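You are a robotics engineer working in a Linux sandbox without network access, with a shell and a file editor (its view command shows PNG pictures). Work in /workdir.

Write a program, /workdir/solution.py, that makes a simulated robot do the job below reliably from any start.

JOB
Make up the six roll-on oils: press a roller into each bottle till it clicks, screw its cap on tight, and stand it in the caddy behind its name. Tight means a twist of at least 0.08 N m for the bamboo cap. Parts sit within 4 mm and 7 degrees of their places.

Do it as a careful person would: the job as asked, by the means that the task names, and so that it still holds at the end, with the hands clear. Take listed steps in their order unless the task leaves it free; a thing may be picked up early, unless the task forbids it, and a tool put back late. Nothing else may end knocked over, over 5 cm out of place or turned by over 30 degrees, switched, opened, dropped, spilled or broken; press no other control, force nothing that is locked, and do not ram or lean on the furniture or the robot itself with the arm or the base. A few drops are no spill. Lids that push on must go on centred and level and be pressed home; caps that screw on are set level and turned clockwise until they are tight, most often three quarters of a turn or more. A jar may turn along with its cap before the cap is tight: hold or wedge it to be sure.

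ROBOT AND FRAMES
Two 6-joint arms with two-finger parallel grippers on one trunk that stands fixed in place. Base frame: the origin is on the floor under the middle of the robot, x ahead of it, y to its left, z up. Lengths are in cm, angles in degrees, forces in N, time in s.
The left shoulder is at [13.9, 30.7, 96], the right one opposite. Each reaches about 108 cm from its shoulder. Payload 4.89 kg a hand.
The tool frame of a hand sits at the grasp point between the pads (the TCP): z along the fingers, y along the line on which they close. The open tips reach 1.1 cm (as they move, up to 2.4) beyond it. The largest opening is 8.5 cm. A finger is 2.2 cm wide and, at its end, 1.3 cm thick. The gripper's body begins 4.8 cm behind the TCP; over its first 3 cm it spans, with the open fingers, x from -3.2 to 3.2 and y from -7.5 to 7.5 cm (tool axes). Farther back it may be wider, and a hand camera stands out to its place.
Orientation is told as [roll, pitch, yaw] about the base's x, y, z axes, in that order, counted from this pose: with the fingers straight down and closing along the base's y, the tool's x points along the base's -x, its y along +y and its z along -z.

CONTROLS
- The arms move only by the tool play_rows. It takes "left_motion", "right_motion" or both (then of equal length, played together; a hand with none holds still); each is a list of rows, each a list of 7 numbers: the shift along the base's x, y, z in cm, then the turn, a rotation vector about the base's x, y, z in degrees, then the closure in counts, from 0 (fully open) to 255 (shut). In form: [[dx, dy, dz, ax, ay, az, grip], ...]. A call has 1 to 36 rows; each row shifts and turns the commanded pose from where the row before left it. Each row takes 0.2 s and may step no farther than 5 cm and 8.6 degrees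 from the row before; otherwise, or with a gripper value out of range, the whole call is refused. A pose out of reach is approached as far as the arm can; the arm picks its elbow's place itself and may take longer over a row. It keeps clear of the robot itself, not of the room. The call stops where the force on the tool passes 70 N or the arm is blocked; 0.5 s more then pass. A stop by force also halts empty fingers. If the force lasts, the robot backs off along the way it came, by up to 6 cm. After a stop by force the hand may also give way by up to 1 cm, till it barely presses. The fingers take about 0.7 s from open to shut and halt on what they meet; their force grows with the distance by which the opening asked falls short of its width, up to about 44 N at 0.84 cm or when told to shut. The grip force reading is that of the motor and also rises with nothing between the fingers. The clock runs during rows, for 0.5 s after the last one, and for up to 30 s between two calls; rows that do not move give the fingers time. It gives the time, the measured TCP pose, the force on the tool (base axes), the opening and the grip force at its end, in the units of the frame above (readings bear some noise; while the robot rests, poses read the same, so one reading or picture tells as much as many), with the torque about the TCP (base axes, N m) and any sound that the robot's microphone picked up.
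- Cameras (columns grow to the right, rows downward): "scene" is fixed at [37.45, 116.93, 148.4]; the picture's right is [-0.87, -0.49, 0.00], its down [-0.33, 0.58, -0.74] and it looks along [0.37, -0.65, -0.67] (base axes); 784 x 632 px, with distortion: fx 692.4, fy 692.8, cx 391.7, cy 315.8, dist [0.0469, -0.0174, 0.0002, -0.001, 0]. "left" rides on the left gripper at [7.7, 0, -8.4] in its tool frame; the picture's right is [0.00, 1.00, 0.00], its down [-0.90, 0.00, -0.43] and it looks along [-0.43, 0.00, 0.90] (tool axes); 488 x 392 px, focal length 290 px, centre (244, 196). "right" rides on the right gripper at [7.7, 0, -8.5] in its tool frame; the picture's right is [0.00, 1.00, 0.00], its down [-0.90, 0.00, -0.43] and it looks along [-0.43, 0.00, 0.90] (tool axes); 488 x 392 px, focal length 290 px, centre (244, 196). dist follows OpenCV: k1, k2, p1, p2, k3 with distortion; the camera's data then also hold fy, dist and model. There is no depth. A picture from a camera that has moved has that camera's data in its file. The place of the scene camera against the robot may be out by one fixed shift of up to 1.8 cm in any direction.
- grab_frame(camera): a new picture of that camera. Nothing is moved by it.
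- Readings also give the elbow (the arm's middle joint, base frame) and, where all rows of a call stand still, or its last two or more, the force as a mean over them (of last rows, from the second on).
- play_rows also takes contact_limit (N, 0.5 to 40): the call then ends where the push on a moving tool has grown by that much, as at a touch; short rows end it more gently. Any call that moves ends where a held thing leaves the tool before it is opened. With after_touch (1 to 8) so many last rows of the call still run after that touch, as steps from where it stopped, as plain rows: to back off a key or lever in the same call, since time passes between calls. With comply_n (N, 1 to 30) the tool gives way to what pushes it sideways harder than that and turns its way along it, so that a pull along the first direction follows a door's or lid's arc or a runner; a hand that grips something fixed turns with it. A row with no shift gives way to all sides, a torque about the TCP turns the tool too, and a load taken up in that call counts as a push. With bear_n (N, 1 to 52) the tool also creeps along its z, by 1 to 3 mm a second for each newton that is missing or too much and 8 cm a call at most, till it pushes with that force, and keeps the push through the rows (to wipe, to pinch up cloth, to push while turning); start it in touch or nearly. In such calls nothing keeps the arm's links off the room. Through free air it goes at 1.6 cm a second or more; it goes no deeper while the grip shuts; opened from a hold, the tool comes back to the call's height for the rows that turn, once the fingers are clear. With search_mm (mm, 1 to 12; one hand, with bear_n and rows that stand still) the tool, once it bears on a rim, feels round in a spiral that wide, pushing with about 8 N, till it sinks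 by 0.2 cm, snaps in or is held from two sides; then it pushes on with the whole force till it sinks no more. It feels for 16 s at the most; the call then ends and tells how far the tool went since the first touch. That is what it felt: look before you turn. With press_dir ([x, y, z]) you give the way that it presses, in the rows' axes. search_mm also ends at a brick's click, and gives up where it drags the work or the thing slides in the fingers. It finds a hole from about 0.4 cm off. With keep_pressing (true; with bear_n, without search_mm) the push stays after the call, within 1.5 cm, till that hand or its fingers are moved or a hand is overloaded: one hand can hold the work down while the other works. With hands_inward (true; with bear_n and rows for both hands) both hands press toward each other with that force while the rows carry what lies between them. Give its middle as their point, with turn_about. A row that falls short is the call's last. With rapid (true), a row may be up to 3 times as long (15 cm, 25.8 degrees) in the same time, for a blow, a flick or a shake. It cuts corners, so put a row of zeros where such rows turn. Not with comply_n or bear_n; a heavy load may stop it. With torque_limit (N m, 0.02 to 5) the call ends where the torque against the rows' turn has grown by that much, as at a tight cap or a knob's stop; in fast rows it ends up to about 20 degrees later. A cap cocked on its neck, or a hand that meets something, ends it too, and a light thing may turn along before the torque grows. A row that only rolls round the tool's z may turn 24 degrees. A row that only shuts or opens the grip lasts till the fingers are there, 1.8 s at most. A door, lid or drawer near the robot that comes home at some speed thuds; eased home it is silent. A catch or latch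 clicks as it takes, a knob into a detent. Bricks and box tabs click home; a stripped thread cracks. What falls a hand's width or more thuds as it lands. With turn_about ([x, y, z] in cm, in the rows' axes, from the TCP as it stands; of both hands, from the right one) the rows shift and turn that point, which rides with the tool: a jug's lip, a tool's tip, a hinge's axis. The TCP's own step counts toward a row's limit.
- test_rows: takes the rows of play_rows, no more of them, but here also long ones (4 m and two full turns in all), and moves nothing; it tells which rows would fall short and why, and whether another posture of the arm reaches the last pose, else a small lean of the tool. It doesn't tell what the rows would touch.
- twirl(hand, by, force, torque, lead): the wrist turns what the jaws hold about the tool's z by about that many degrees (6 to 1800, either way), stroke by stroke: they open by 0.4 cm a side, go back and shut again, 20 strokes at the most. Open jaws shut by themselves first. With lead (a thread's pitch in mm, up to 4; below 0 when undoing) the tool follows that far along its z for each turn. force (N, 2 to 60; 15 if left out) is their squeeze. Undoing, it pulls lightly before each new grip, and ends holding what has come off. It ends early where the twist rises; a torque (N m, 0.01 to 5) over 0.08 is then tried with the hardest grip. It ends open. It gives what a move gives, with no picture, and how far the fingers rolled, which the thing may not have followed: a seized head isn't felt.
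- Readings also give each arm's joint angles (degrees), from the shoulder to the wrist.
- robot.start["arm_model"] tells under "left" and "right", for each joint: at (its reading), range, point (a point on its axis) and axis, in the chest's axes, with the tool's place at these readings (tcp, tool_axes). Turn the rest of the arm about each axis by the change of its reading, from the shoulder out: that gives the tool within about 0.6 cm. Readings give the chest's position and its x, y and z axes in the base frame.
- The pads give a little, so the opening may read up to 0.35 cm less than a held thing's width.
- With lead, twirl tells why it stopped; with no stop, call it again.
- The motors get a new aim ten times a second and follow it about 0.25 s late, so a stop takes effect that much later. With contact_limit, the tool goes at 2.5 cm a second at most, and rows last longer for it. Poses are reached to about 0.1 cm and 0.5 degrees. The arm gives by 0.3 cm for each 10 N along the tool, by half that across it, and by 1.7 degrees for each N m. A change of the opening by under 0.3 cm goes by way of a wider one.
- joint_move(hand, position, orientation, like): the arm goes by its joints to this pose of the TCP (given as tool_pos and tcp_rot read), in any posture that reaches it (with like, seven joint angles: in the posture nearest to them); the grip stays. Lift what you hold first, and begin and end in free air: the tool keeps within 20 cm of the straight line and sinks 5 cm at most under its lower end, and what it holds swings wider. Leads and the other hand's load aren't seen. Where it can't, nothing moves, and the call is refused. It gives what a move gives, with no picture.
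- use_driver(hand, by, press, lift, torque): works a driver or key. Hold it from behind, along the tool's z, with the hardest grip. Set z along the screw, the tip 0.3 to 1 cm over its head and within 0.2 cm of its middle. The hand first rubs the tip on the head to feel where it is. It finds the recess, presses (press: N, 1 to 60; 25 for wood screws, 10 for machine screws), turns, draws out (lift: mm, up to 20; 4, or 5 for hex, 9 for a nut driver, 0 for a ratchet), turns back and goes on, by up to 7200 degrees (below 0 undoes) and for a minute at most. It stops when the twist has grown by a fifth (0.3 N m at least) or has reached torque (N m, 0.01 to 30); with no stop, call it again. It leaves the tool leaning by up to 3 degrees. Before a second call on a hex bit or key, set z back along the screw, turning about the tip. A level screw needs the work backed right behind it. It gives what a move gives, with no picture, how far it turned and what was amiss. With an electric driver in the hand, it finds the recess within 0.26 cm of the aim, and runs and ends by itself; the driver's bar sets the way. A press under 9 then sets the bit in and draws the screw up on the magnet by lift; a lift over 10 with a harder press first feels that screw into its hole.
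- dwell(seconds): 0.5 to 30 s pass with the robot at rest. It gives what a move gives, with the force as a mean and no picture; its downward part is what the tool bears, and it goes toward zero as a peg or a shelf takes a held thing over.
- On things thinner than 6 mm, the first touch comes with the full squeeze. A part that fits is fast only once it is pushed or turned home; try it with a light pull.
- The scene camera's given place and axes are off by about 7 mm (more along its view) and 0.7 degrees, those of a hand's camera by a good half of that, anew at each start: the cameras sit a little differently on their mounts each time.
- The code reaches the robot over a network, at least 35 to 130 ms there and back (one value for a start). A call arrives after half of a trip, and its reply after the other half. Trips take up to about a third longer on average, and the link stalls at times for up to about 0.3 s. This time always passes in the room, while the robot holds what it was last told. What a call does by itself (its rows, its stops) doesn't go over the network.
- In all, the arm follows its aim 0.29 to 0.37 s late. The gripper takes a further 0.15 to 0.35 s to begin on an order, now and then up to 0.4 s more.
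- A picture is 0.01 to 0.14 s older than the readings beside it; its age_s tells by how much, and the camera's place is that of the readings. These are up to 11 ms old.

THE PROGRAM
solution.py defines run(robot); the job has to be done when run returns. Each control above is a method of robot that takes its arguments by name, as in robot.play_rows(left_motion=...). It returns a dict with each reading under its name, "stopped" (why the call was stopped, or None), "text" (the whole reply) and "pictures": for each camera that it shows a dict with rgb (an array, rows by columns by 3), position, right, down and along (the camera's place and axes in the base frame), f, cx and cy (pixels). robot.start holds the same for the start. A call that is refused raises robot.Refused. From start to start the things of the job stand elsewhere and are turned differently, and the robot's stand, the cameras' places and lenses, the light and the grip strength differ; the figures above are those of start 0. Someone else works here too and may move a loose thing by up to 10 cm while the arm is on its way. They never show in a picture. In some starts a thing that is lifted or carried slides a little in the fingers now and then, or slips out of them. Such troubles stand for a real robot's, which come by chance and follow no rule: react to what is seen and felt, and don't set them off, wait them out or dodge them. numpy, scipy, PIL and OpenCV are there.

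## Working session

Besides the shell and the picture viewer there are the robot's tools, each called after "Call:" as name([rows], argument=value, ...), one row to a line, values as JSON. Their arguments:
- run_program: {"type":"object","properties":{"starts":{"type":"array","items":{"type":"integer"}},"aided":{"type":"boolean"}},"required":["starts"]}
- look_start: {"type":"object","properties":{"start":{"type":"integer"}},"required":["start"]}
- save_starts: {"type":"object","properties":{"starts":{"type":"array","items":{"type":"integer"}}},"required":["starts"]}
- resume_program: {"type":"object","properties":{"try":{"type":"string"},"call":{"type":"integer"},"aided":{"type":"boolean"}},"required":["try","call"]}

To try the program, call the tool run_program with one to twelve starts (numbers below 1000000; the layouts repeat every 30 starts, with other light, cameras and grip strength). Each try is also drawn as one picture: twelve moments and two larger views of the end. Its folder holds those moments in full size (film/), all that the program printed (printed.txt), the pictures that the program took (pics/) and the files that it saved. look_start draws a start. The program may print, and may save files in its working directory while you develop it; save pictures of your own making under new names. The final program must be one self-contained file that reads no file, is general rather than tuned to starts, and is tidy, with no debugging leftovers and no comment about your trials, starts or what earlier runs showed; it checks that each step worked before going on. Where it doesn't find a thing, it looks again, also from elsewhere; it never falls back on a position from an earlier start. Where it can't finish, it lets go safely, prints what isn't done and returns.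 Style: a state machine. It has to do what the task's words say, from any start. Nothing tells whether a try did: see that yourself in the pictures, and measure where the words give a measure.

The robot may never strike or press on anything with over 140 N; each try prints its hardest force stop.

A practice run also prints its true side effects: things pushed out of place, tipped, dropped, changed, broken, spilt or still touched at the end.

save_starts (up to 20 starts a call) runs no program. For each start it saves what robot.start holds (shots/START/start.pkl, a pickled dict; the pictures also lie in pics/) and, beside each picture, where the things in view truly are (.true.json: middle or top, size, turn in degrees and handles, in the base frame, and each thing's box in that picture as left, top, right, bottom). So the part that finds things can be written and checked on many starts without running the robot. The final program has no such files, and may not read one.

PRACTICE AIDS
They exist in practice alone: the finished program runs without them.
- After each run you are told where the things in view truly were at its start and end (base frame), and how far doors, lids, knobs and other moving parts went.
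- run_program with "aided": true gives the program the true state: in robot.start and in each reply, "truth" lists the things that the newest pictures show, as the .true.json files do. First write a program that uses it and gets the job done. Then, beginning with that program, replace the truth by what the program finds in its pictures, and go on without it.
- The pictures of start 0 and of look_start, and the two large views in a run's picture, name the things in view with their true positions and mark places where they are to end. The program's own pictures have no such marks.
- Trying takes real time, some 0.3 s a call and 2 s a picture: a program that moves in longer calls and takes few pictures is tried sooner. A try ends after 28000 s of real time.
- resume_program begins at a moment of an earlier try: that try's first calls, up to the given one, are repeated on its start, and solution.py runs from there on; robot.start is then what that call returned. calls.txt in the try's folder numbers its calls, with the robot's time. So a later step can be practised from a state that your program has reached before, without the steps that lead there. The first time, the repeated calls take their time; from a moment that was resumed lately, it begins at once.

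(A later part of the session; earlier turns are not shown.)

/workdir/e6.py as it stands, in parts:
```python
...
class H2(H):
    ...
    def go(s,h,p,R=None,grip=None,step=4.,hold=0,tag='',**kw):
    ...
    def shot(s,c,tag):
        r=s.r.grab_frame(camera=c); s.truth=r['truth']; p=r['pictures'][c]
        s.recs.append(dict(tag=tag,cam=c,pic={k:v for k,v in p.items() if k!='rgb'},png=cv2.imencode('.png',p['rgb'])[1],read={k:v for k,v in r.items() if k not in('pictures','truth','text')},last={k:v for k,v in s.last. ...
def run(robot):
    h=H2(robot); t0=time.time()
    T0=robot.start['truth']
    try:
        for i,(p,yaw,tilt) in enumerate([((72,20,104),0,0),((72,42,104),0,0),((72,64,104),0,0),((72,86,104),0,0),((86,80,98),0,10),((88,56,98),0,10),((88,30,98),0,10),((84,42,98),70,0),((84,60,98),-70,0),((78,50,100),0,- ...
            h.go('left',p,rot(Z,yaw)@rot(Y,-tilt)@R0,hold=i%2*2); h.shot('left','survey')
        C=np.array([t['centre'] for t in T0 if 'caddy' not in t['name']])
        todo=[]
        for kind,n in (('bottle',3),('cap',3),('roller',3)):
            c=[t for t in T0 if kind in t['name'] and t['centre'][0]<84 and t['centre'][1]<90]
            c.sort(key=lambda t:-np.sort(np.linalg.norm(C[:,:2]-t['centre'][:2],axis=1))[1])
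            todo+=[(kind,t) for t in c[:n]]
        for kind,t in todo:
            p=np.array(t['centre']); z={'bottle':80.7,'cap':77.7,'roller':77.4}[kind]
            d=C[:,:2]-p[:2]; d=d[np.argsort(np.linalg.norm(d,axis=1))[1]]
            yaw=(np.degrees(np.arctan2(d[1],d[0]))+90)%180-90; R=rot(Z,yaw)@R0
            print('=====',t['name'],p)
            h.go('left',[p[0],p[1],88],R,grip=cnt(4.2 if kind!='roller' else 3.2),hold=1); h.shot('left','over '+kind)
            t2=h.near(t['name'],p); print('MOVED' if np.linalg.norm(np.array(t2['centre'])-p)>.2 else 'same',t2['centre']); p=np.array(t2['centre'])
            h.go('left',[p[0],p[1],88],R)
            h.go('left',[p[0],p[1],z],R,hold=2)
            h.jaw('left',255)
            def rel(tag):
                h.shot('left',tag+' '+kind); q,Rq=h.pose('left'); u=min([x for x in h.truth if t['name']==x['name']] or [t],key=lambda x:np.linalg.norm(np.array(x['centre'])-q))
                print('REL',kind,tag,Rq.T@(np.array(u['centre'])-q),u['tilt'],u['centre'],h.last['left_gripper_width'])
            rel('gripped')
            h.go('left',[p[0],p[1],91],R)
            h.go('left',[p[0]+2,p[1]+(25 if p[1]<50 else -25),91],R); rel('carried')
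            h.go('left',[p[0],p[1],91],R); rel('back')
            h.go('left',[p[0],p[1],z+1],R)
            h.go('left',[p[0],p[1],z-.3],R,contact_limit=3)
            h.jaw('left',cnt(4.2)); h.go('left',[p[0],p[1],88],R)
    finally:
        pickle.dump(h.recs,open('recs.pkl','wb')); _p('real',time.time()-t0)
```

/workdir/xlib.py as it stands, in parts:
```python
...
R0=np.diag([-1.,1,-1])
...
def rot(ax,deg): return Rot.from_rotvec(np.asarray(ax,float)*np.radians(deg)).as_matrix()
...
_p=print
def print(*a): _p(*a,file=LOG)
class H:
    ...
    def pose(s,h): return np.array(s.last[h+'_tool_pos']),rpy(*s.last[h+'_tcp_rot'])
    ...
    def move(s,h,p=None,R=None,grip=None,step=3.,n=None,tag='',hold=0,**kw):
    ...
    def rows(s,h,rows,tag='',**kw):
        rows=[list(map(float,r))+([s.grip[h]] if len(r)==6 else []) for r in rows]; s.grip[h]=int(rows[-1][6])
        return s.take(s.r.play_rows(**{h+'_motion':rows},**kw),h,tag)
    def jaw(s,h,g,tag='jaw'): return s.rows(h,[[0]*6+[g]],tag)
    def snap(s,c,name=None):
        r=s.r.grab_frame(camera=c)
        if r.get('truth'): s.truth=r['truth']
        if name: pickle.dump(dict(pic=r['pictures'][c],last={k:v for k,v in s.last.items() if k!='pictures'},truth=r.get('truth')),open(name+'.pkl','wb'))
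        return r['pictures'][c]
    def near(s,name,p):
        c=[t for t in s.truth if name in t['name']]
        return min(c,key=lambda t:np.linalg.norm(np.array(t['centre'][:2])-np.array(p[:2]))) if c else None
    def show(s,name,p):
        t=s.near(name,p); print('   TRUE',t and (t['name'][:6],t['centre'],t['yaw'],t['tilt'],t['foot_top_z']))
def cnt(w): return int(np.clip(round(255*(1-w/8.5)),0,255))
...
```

View /workdir/v/a.png

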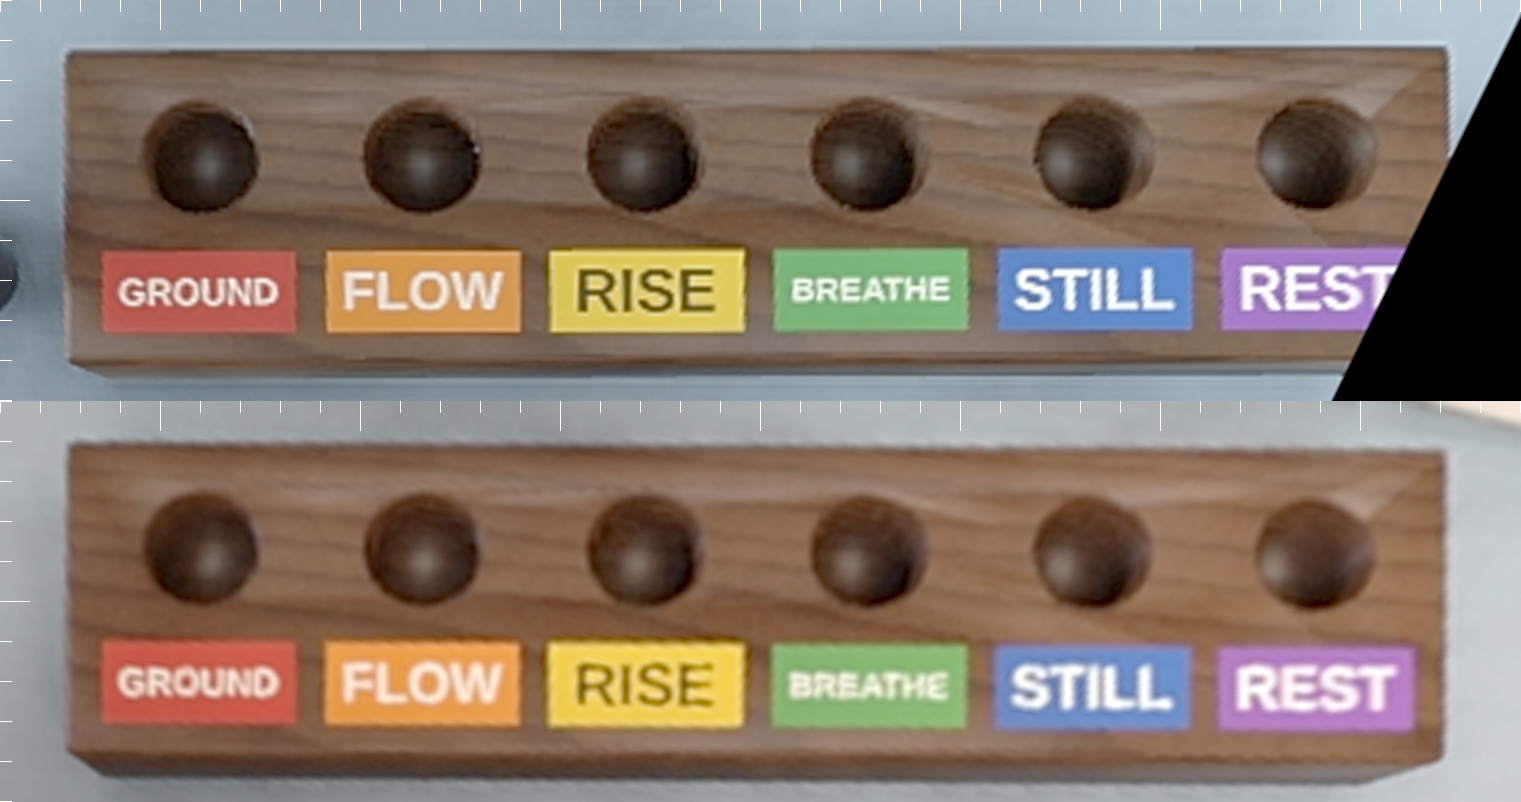

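```bash
cd /workdir
cat >> xlib.py <<'E'
def sgo(h,hand,p,R=None):
    h.move(hand,p,R,hold=1)
    for i in range(3):
        e=np.array(p)-h.pose(hand)[0]
        if np.abs(e).max()<.04: break
        h.rows(hand,[list(e)+[0,0,0]]+[[0]*6],' fix')
E
cat > e7.py <<'E'
def run(robot):
    h=H(robot)
    b=np.array([64.03,21.03]); Rl=rot(Z,30)@R0
    ux=-Rl[:2,0]; uy=Rl[:2,1]
    for d in (0.15*ux,-.15*ux,.25*ux,-.25*ux,.15*uy,.25*uy,-.25*uy,.4*ux):
        sgo(h,'left',[*(b+d),85.2],Rl)
        r=h.rows('left',[[0,0,-.2,0,0,0]]*5+[[0]*6]*2,'RES %s'%d); h.show('roller',b)
        if 'snap' in r['text']: return
        h.rows('left',[[0,0,.5,0,0,0]]*2,'u')
    sgo(h,'left',[*(b+d),85.2],Rl)
    h.rows('left',[[0,0,-.2,0,0,0]]*7,'RES touch',contact_limit=2)
    h.rows('left',[[0]*6]*3,'RES search',bear_n=10,search_mm=5); h.show('roller',b); h.show('blue',b)
    h.jaw('left',cnt(3))
    h.move('left',[64,21,90])
    h.move('left',[72.9,29.1,90],Rl,grip=cnt(4),hold=2)
    sgo(h,'left',[72.9,29.1,77.6],Rl)
    h.jaw('left',255)
    h.move('left',[72.9,29.1,90],Rl)
    h.move('left',[64,21,90],Rl); h.snap('right'); h.show('cap',b); h.show('blue',b)
    for d in (0*ux,0.15*ux,-.15*ux,.3*ux,-.3*ux,.3*uy,-.3*uy,.5*ux):
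        sgo(h,'left',[*(b+d),86.8],Rl)
        h.rows('left',[[0,0,-.3,0,0,0]]*8+[[0]*6]*2,'RES %s'%d); h.show('cap',b)
        h.rows('left',[[0,0,.8,0,0,0]]*3,'u')
    sgo(h,'left',[*(b),86.8],Rl)
    sgo(h,'left',[*(b),86.8],rot(Z,160)@R0)
    h.rows('left',[[0,0,-.3,0,0,0]]*7,'d')
    h.rows('left',[[0]*6]*3,'RES bear',bear_n=4); h.show('cap',b)
    for k in range(3):
        h.rows('left',[[0,0,0,0,0,-22]]*15,'RES turn',bear_n=4,torque_limit=.15); h.show('cap',b); h.show('blue',b)
        if h.last['stopped']: break
        h.jaw('left',cnt(3.6))
        h.rows('left',[[0,0,0,0,0,22]]*15,'RES back'); h.show('cap',b)
        h.jaw('left',255)
    h.rows('left',[[0]*6]*3,'RES end')
    h.jaw('left',cnt(3.6))
    sgo(h,'left',[*b,84.0],R0)
    h.jaw('left',255); h.jaw('right',cnt(4.6))
    h.rows('left',[[0,0,3,0,0,0]]*3,'up')
    c=np.array([91.2,49.1]); u=np.array([np.cos(np.radians(-76)),np.sin(np.radians(-76))]); v=np.array([-u[1],u[0]])
    p=c+u*8.4+v*1.2; print('RES hole',p)
    h.move('left',[*p,93],R0); h.snap('left')
    ux,uy=np.eye(2)
    for d in (0*ux,0.12*ux,-.12*ux,.24*ux,-.24*ux,.12*uy,-.12*uy,.24*uy,-.24*uy,0*ux):
        sgo(h,'left',[*(p+d),87.6],R0); h.show('blue',p)
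        h.rows('left',[[0,0,-.3,0,0,0]]*5,'RES %s'%d,contact_limit=4); h.show('blue',p)
        h.move('left',[*(p+d),87.6])
    h.rows('left',[[0,0,-.4,0,0,0]]*12,'RES in',contact_limit=6); h.show('blue',p)
    h.jaw('left',cnt(3.6)); h.show('blue',p); h.show('caddy',p)
E
cat xlib.py e7.py > solution.py
```

```text
(no output)
```

Call:
resume_program(try="runs/003_start0", call=41, aided=true)

```text
start 0: the program ran to its end; ended at 337 s after 177 calls; force stops 0; side effects: none; picture: runs/008_start0/film.png
truly, at the start (base frame, cm): walnut oil caddy middle [91.2, 49.1, 75.6], turned -76.0 degrees; red roll-on bottle middle [77.2, 55.4, 77.7], turned -46.0 degrees; orange roll-on bottle middle [65.9, 48.5, 77.7], turned 58.0 degrees; yellow roll-on bottle middle [73.1, 47.9, 77.7], turned 28.0 degrees; green roll-on bottle middle [79.8, 41.8, 77.7], turned 107.0 degrees; blue roll-on bottle middle [66.8, 57.6, 77.7], turned -114.0 degrees; purple roll-on bottle middle [75.2, 60.9, 77.7], turned -91.0 degrees; roller insert middle [63.6, 73.8, 75.1], turned -122.0 degrees; bamboo cap middle [72.9, 29.1, 75.6], turned -96.0 degrees; roller insert middle [80.1, 60.6, 75.1], turned 129.0 degrees; bamboo cap middle [67.0, 30.8, 75.6], turned -120.0 degrees; roller insert middle [92.6, 73.6, 75.1], turned 145.0 degrees; bamboo cap middle [73.8, 13.0, 75.6], turned -70.0 degrees; roller insert middle [92.8, 77.1, 75.1], turned -95.0 degrees; bamboo cap middle [67.6, 43.1, 75.6], turned -103.0 degrees; roller insert middle [83.2, 97.0, 75.1], turned 85.0 degrees
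truly, at the end (base frame, cm): walnut oil caddy middle [91.2, 49.1, 75.6], turned -76.0 degrees; red roll-on bottle middle [77.2, 55.4, 77.7], turned -46.0 degrees; orange roll-on bottle middle [65.9, 48.5, 77.7], turned 58.0 degrees; yellow roll-on bottle middle [73.1, 47.9, 77.7], turned 28.0 degrees; green roll-on bottle middle [79.8, 41.8, 77.7], turned 107.0 degrees; blue roll-on bottle middle [94.4, 41.3, 78.7], turned -85.0 degrees; purple roll-on bottle middle [75.2, 60.9, 77.7], turned -91.0 degrees; bamboo cap middle [94.4, 41.3, 82.9], turned 116.0 degrees; roller insert middle [80.1, 60.6, 75.1], turned 129.0 degrees; bamboo cap middle [67.0, 30.8, 75.6], turned -120.0 degrees; roller insert middle [92.6, 73.6, 75.1], turned 145.0 degrees; bamboo cap middle [73.8, 13.0, 75.6], turned -70.0 degrees; roller insert middle [92.8, 77.1, 75.1], turned -95.0 degrees; bamboo cap middle [67.6, 43.1, 75.6], turned -103.0 degrees; roller insert middle [83.2, 97.0, 75.1], turned 85.0 degrees; bamboo cap middle [71.7, 38.0, 75.6], turned -58.0 degrees
```

```bash
cd /workdir; d=$(ls -d runs/* | tail -1); echo $d; grep "RES\|TRUE" $d/log.txt | sed 's/ left / /; s/ w [0-9.]* [0-9.]*//; s/the force on the tool changed.*/touch/' | cut -c1-230; grep -c fix $d/log.txt
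```

```text
runs/008_start0
RES [0.13 0.07] t 61.4 [64.18, 21.06, 84.21] [0.1, 0.2, 30.0] F [-2.7, -1.4, 0.3] T [-0.05, 0.06, 0.02] []
   TRUE ('roller', [64.1, 21.0, 81.9], -92.0, 0, [80.8, 83.0])
RES [-0.13 -0.07] t 69.7 [63.96, 20.93, 84.83] [0.0, 0.1, 30.0] F [-2.0, 0.2, 12.4] T [0.0, 0.14, -0.03] []
   TRUE ('roller', [63.9, 20.9, 82.5], -93.0, 0, [81.4, 83.6])
RES [0.22 0.12] t 78.0 [64.34, 21.21, 84.82] [-0.3, -0.2, 30.0] F [-1.2, -0.9, 12.6] T [-0.04, 0.0, -0.01] []
   TRUE ('roller', [64.3, 21.2, 82.5], -93.0, 0, [81.4, 83.6])
RES [-0.22 -0.12] t 82.6 [63.86, 20.87, 84.82] [-0.1, 0.0, 30.0] F [-1.4, 0.0, 10.8] T [0.03, 0.12, -0.03] []
   TRUE ('roller', [63.8, 20.8, 82.5], -93.0, 0, [81.4, 83.6])
RES [-0.07  0.13] t 91.0 [63.99, 21.16, 84.38] [-0.3, 0.0, 30.0] F [1.9, -2.8, 1.2] T [-0.08, -0.05, -0.02] []
   TRUE ('roller', [64.0, 21.1, 82.1], -93.0, 0, [80.9, 83.2])
RES [-0.12  0.22] t 99.3 [64.03, 21.2, 84.83] [0.0, -0.1, 30.0] F [-1.5, 0.6, 10.5] T [0.08, 0.08, -0.01] []
   TRUE ('roller', [64.0, 21.2, 82.5], -93.0, 0, [81.4, 83.6])
RES [ 0.12 -0.22] t 107.6 [64.25, 20.79, 84.83] [-0.2, -0.1, 30.0] F [-3.0, 0.4, 13.7] T [-0.04, 0.07, -0.06] []
   TRUE ('roller', [64.2, 20.7, 82.5], -93.0, 0, [81.4, 83.6])
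RES [0.35 0.2 ] t 113.5 [64.47, 21.25, 84.82] [-0.1, -0.3, 30.0] F [-1.4, 1.3, 13.4] T [0.05, 0.04, -0.03] []
   TRUE ('roller', [64.4, 21.2, 82.5], -93.0, 0, [81.4, 83.6])
RES touch t 117.4 [64.45, 21.2, 84.85] [-0.1, 0.0, 30.0] F [0.1, 0.0, 0.3] T [0.03, -0.01, 0.0] ["stopped in row 4 (left hand): touch
RES search t 124.6 [64.08, 21.05, 84.05] [-0.3, 0.0, 30.0] F [0.9, -0.3, 0.5] T [0.03, -0.04, -0.01] ['the left tool went since the first touch: [-0.35, -0.1, -0.77]', 'heard: snap', 'stopped in row 3 (left hand): it sank and bear
   TRUE ('roller', [64.0, 21.0, 81.7], -93.0, 0, [80.6, 82.9])
   TRUE ('blue r', [64.0, 21.0, 77.7], -85.0, 0, [74.0, 81.4])
   TRUE ('bamboo', [64.2, 21.3, 88.2], -96.0, 0, [86.6, 89.7])
   TRUE ('blue r', [64.0, 21.0, 77.7], -85.0, 0, [74.0, 81.4])
RES [0. 0.] t 148.4 [63.92, 21.04, 84.42] [-0.3, 0.1, 29.9] F [0.6, -1.4, 1.0] T [0.08, 0.01, 0.01] []
   TRUE ('bamboo', [64.0, 21.1, 82.5], -96.0, 0, [80.9, 84.0])
RES [0.13 0.07] t 153.8 [64.07, 20.98, 84.41] [0.1, 0.3, 29.9] F [-2.5, -1.3, 1.6] T [-0.05, 0.1, -0.01] []
   TRUE ('bamboo', [64.1, 21.0, 82.5], -96.0, 0, [80.9, 84.0])
RES [-0.13 -0.07] t 162.9 [63.96, 21.0, 84.41] [0.0, 0.1, 29.9] F [-0.8, -0.9, -1.8] T [-0.07, -0.05, 0.0] []
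   TRUE ('bamboo', [64.0, 21.0, 82.5], -96.0, 0, [80.9, 84.0])
RES [0.26 0.15] t 170.9 [64.23, 21.08, 84.42] [0.0, 0.0, 29.9] F [-3.9, -2.3, 2.8] T [-0.06, 0.14, 0.01] []
   TRUE ('bamboo', [64.2, 21.1, 82.5], -101.0, 1, [80.9, 84.1])
RES [-0.26 -0.15] t 180.0 [63.89, 20.92, 84.83] [0.0, -0.7, 30.5] F [3.1, 2.8, 8.3] T [0.13, -0.23, 0.0] []
   TRUE ('bamboo', [63.9, 20.9, 82.9], -101.0, 0, [81.3, 84.4])
RES [-0.15  0.26] t 189.2 [64.05, 21.19, 84.82] [-0.4, 0.2, 29.9] F [0.4, -2.7, 5.6] T [-0.17, -0.01, -0.01] ['heard: snap']
   TRUE ('bamboo', [64.1, 21.2, 82.9], -101.0, 1, [81.3, 84.5])
RES [ 0.15 -0.26] t 198.5 [64.06, 20.79, 84.88] [0.2, -0.6, 30.0] F [-0.8, 3.3, 8.9] T [0.2, 0.03, 0.01] ['heard: snap']
   TRUE ('bamboo', [64.1, 20.8, 82.9], -101.0, 0, [81.4, 84.5])
RES [0.43 0.25] t 205.2 [64.4, 21.27, 84.65] [-0.1, 0.3, 29.9] F [-1.5, -2.5, 3.6] T [-0.07, 0.02, 0.0] ['heard: snap']
   TRUE ('bamboo', [64.4, 21.2, 82.8], -104.0, 12, [80.9, 84.7])
RES bear t 222.0 [64.04, 21.13, 84.99] [0.0, 0.0, 160.0] F [-4.5, -0.1, 3.8] T [0.01, 0.13, -0.02] []
   TRUE ('bamboo', [64.1, 21.1, 83.1], 26.0, 11, [81.2, 85.0])
RES turn t 226.1 [64.02, 20.99, 84.37] [0.1, 0.2, -169.8] F [-1.8, -1.2, 2.2] T [-0.03, 0.08, -0.04] ['heard: pop']
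   TRUE ('bamboo', [64.0, 21.0, 82.5], 56.0, 7, [80.7, 84.3])
   TRUE ('blue r', [64.1, 21.0, 77.7], -85.0, 1, [74.0, 81.4])
RES back t 231.3 [64.05, 21.09, 84.37] [0.2, 0.1, 160.1] F [0.4, 0.2, -0.2] T [0.01, 0.01, 0.02] []
   TRUE ('bamboo', [64.1, 21.0, 82.5], 56.0, 1, [80.9, 84.0])
RES turn t 236.9 [64.05, 21.02, 84.11] [-0.1, 0.0, -169.8] F [-0.6, 0.1, 2.4] T [-0.02, -0.01, -0.03] []
   TRUE ('bamboo', [64.1, 21.0, 82.2], 86.0, 0, [80.6, 83.7])
   TRUE ('blue r', [64.1, 21.0, 77.7], -85.0, 0, [74.0, 81.4])
RES back t 242.8 [64.13, 21.07, 84.04] [-0.1, 0.2, 160.5] F [-0.6, 0.3, -0.2] T [-0.01, 0.02, 0.01] []
   TRUE ('bamboo', [64.1, 21.0, 82.2], 85.0, 0, [80.6, 83.8])
RES turn t 248.5 [64.12, 21.02, 83.75] [-0.2, 0.1, -170.0] F [0.7, 0.1, 3.2] T [-0.01, -0.01, -0.03] []
   TRUE ('bamboo', [64.1, 21.0, 81.9], 116.0, 0, [80.3, 83.5])
   TRUE ('blue r', [64.1, 21.0, 77.7], -85.0, 0, [74.0, 81.4])
RES back t 253.8 [64.13, 21.12, 83.64] [0.1, 0.0, 160.2] F [-0.6, -0.2, 0.7] T [0.03, 0.03, 0.02] []
   TRUE ('bamboo', [64.1, 21.0, 81.9], 115.0, 0, [80.3, 83.5])
RES end t 256.6 [64.1, 21.07, 83.63] [0.1, 0.2, 160.2] F [0.0, 0.1, -0.2] T [-0.08, 0.25, 0.0] []
RES hole [94.4  41.24]
   TRUE ('blue r', [94.4, 41.3, 81.2], -85.0, 0, [77.5, 85.0])
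RES [0. 0.] t 278.0 [94.41, 41.32, 86.04] [0.0, 0.1, 0.3] F [-1.6, -0.8, -0.2] T [-0.07, 0.03, -0.02] []
   TRUE ('blue r', [94.4, 41.3, 79.7], -85.0, 0, [76.0, 83.4])
   TRUE ('blue r', [94.5, 41.2, 81.3], -86.0, 0, [77.6, 85.0])
RES [0.12 0.  ] t 282.0 [94.48, 41.3, 86.96] [0.1, 0.0, -0.2] F [-0.6, 0.2, -0.6] T [0.0, 0.02, 0.01] ["stopped in row 5 (left hand): touch
   TRUE ('blue r', [94.5, 41.3, 80.6], -86.0, 0, [76.9, 84.3])
   TRUE ('blue r', [94.3, 41.2, 81.3], -86.0, 0, [77.5, 85.0])
RES [-0.12 -0.  ] t 289.7 [94.28, 41.2, 85.89] [0.1, 0.0, -0.2] F [-0.2, 0.3, -1.4] T [0.01, 0.01, -0.01] []
   TRUE ('blue r', [94.3, 41.2, 79.6], -86.0, 0, [75.9, 83.3])
   TRUE ('blue r', [94.6, 41.2, 81.3], -85.0, 0, [77.6, 85.0])
RES [0.24 0.  ] t 297.3 [94.58, 41.27, 87.04] [0.0, 0.2, 0.3] F [-1.0, 0.1, -0.4] T [-0.05, 0.08, -0.01] ["stopped in row 4 (left hand): touch
   TRUE ('blue r', [94.6, 41.3, 80.7], -85.0, 0, [77.0, 84.4])
   TRUE ('blue r', [94.1, 41.3, 81.3], -86.0, 0, [77.6, 85.0])
RES [-0.24 -0.  ] t 302.5 [94.24, 41.26, 85.97] [0.1, 0.0, -0.2] F [0.4, 0.0, -0.8] T [0.0, -0.03, 0.01] []
   TRUE ('blue r', [94.2, 41.3, 79.7], -86.0, 0, [76.0, 83.4])
   TRUE ('blue r', [94.4, 41.3, 81.2], -85.0, 0, [77.5, 84.9])
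RES [0.   0.12] t 306.6 [94.36, 41.38, 86.09] [-0.4, 0.0, 0.1] F [0.3, -1.8, 0.3] T [-0.14, 0.05, 0.01] []
   TRUE ('blue r', [94.4, 41.3, 79.8], -85.0, 1, [76.0, 83.5])
   TRUE ('blue r', [94.4, 41.1, 81.3], -85.0, 0, [77.6, 85.0])
RES [-0.   -0.12] t 314.1 [94.45, 41.06, 86.99] [0.1, 0.0, 0.1] F [-0.1, 0.4, -0.5] T [0.1, 0.07, -0.01] ["stopped in row 5 (left hand): touch
   TRUE ('blue r', [94.4, 41.1, 80.7], -85.0, 0, [77.0, 84.4])
   TRUE ('blue r', [94.4, 41.5, 81.3], -85.0, 0, [77.6, 85.0])
RES [0.   0.24] t 319.2 [94.37, 41.42, 86.99] [0.0, 0.2, 0.1] F [-0.7, -1.3, 0.1] T [-0.09, 0.01, 0.04] ["stopped in row 5 (left hand): touch
   TRUE ('blue r', [94.4, 41.4, 80.7], -85.0, 0, [77.0, 84.4])
   TRUE ('blue r', [94.4, 41.0, 81.3], -86.0, 0, [77.6, 85.0])
RES [-0.   -0.24] t 325.4 [94.44, 41.02, 87.02] [0.1, 0.0, -0.4] F [-0.7, 1.8, 0.1] T [0.18, 0.06, -0.02] ["stopped in row 5 (left hand): touch
   TRUE ('blue r', [94.4, 41.0, 80.7], -86.0, 0, [77.0, 84.4])
   TRUE ('blue r', [94.4, 41.3, 81.3], -85.0, 0, [77.6, 85.0])
RES [0. 0.] t 331.9 [94.42, 41.28, 86.08] [0.2, 0.2, 0.1] F [1.4, -0.5, -1.0] T [-0.02, 0.01, 0.04] []
   TRUE ('blue r', [94.4, 41.3, 79.8], -85.0, 0, [76.0, 83.5])
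RES in t 335.4 [94.44, 41.22, 85.03] [0.2, 0.2, 0.1] F [-0.4, -0.1, 0.9] T [-0.01, 0.01, 0.02] ["stopped in row 9 (left hand): touch
   TRUE ('blue r', [94.4, 41.3, 78.7], -85.0, 0, [75.0, 82.4])
   TRUE ('blue r', [94.4, 41.3, 78.7], -85.0, 0, [75.0, 82.4])
   TRUE ('walnut', [91.2, 49.1, 75.6], -76.0, 0, [74.0, 77.2])
62
```

```bash
cd /workdir
d=runs/008_start0; grep -v TRUE $d/log.txt | head -42 | awk '{print}' | sed 's/ left / /; s/ F .*//' 
```

```text
 t 56.7 [64.18, 21.11, 85.26] [0.1, 0.1, 30.0]
 fix t 57.9 [64.25, 21.04, 85.13] [0.1, 0.1, 30.0]
 fix t 59.1 [64.17, 21.11, 85.23] [0.1, 0.1, 30.0]
RES [0.13 0.07] t 61.4 [64.18, 21.06, 84.21] [0.1, 0.2, 30.0]
u t 62.6 [64.15, 21.07, 85.2] [0.1, 0.1, 30.0]
 t 63.8 [63.91, 20.91, 85.2] [0.1, 0.1, 30.0]
 fix t 65.0 [63.87, 21.03, 85.2] [0.1, 0.1, 30.0]
 fix t 66.2 [63.99, 20.96, 85.2] [0.1, 0.1, 30.0]
 fix t 67.5 [63.86, 21.02, 85.19] [0.1, 0.1, 30.0]
RES [-0.13 -0.07] t 69.7 [63.96, 20.93, 84.83] [0.0, 0.1, 30.0]
u t 70.9 [63.92, 20.95, 85.12] [0.0, 0.0, 30.0]
 t 72.1 [64.18, 21.2, 85.21] [0.0, 0.0, 30.0]
 fix t 73.3 [64.18, 21.19, 85.21] [0.0, 0.0, 30.0]
 fix t 74.6 [64.31, 21.07, 85.2] [0.0, 0.0, 30.0]
 fix t 75.8 [64.27, 21.16, 85.2] [0.0, 0.0, 30.0]
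RES [0.22 0.12] t 78.0 [64.34, 21.21, 84.82] [-0.3, -0.2, 30.0]
u t 79.2 [64.23, 21.23, 85.24] [0.0, 0.0, 30.0]
 t 80.4 [63.78, 20.88, 85.24] [-0.1, 0.0, 30.0]
RES [-0.22 -0.12] t 82.6 [63.86, 20.87, 84.82] [-0.1, 0.0, 30.0]
u t 83.9 [63.73, 20.78, 85.22] [0.0, 0.0, 30.0]
 t 85.1 [64.0, 21.17, 85.26] [0.0, 0.0, 30.0]
 fix t 86.3 [63.99, 21.15, 85.14] [-0.1, 0.0, 30.0]
 fix t 87.6 [63.96, 21.23, 85.12] [0.0, 0.0, 30.0]
 fix t 88.8 [64.01, 21.14, 85.24] [0.0, 0.0, 30.0]
RES [-0.07  0.13] t 91.0 [63.99, 21.16, 84.38] [-0.3, 0.0, 30.0]
u t 92.2 [63.94, 21.1, 85.3] [0.0, 0.0, 30.0]
 t 93.4 [63.96, 21.36, 85.22] [0.0, 0.0, 30.0]
 fix t 94.6 [63.87, 21.29, 85.23] [0.0, 0.0, 30.0]
 fix t 95.9 [63.91, 21.19, 85.1] [0.0, 0.0, 30.0]
 fix t 97.1 [63.92, 21.2, 85.23] [0.0, 0.0, 30.0]
RES [-0.12  0.22] t 99.3 [64.03, 21.2, 84.83] [0.0, -0.1, 30.0]
u t 100.5 [63.92, 21.24, 85.22] [0.0, 0.0, 30.0]
 t 101.7 [64.15, 20.79, 85.27] [0.0, 0.0, 30.0]
 fix t 102.9 [64.15, 20.8, 85.27] [0.0, 0.0, 30.0]
 fix t 104.1 [64.16, 20.8, 85.09] [-0.1, 0.0, 30.0]
 fix t 105.4 [64.15, 20.8, 85.19] [0.0, 0.0, 30.0]
RES [ 0.12 -0.22] t 107.6 [64.25, 20.79, 84.83] [-0.2, -0.1, 30.0]
u t 108.8 [64.12, 20.74, 85.13] [0.0, 0.0, 30.0]
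 t 110.0 [64.38, 21.3, 85.22] [0.0, 0.0, 30.0]
 fix t 111.2 [64.4, 21.2, 85.21] [0.0, 0.0, 30.0]
RES [0.35 0.2 ] t 113.5 [64.47, 21.25, 84.82] [-0.1, -0.3, 30.0]
u t 114.7 [64.39, 21.32, 85.25] [0.0, 0.0, 30.0]
```

```bash
cd /workdir; python3 - <<'E'
s=open('e6.py').read()
a=s.index("        C=np.array([t['centre']"); b=s.index("    finally:")
body='''        C=np.array([t['centre'] for t in T0 if 'caddy' not in t['name']])
        todo=[]
        for kind,n in (('roller',2),('cap',2),('bottle',2)):
            c=[t for t in T0 if kind in t['name'] and np.hypot(t['centre'][0]-6,t['centre'][1]-42)<88 and abs(t['centre'][2]-76.1)>.2 and (t['centre'][0]<81 or abs(t['centre'][1]-50)>24)]
            c.sort(key=lambda t:-np.sort(np.linalg.norm(C[:,:2]-t['centre'][:2],axis=1))[1])
            todo+=[(kind,t,i) for i,t in enumerate(c[:n])]
        spots=[(68,104),(77,106),(68,112),(76,99),(68,96),(72,116)]
        rs=np.random.RandomState(int(C[0,0]*10))
        for (kind,t,i),spot in zip(todo,spots):
            p=np.array(t['centre']); z={'bottle':80.7,'cap':77.7,'roller':77.4}[kind]
            d=C[:,:2]-p[:2]; d=d[np.argsort(np.linalg.norm(d,axis=1))[1]]
            yaw=(np.degrees(np.arctan2(d[1],d[0]))+90)%180-90; R=rot(Z,yaw)@R0
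            print('=====',t['name'],p)
            h.go('left',[p[0],p[1],91],R,grip=cnt(4.2 if kind!='roller' else 3.2))
            h.go('left',[p[0],p[1],86],R,hold=1); h.shot('left','over '+kind)
            t2=h.near(t['name'],p); print('MOVED' if np.linalg.norm(np.array(t2['centre'])-p)>.2 else 'same',t2['centre']); p=np.array(t2['centre'])
            h.go('left',[p[0],p[1],86],R)
            h.go('left',[p[0],p[1],z],R,hold=2); h.shot('left','around '+kind)
            h.jaw('left',255)
            def rel(tag):
                h.shot('left',tag+' '+kind); q,Rq=h.pose('left'); u=min([x for x in h.truth if t['name']==x['name']] or [t],key=lambda x:np.linalg.norm(np.array(x['centre'])-q))
                print('REL',kind,tag,Rq.T@(np.array(u['centre'])-q),u['tilt'],u['centre'],h.last['left_gripper_width'])
            rel('gripped')
            h.go('left',[p[0],p[1],91],R); rel('lifted')
            if h.last['left_gripper_width']>.5:
                h.go('left',[spot[0],spot[1],91],rot(Z,30)@R0); rel('carried')
            else: spot=p; print('REL lost')
            if h.last['left_gripper_width']>.5:
                if i: h.go('left',[spot[0],spot[1],z+3],rot(Z,rs.uniform(-20,80))@rot(Y,-rs.uniform(35,55))@R0)
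                else: h.go('left',[spot[0],spot[1],z+8.5])
                h.jaw('left',cnt(4.2))
            h.go('left',[spot[0],spot[1],92],rot(Z,30)@R0,grip=cnt(4.2),hold=2); h.shot('left','fallen '+kind)
            u=h.near(t['name'],spot); print('FELL',kind,i,np.array(u['centre'][:2])-spot[:2],u['centre'][2],u['tilt'],u['yaw'],u['size'],u['foot_top_z'])
            h.go('left',[spot[0],spot[1],88],rot(Z,-40)@R0,hold=2); h.shot('left','fallen '+kind)
            h.go('left',[spot[0],spot[1],91])
'''
open('e8.py','w').write(s[:a].replace("hold=i%2*2","hold=2")+body+s[b:].replace("; _p('real',time.time()-t0)",""))
E
cat xlib.py e8.py > solution.py
```

```text
(no output)
```

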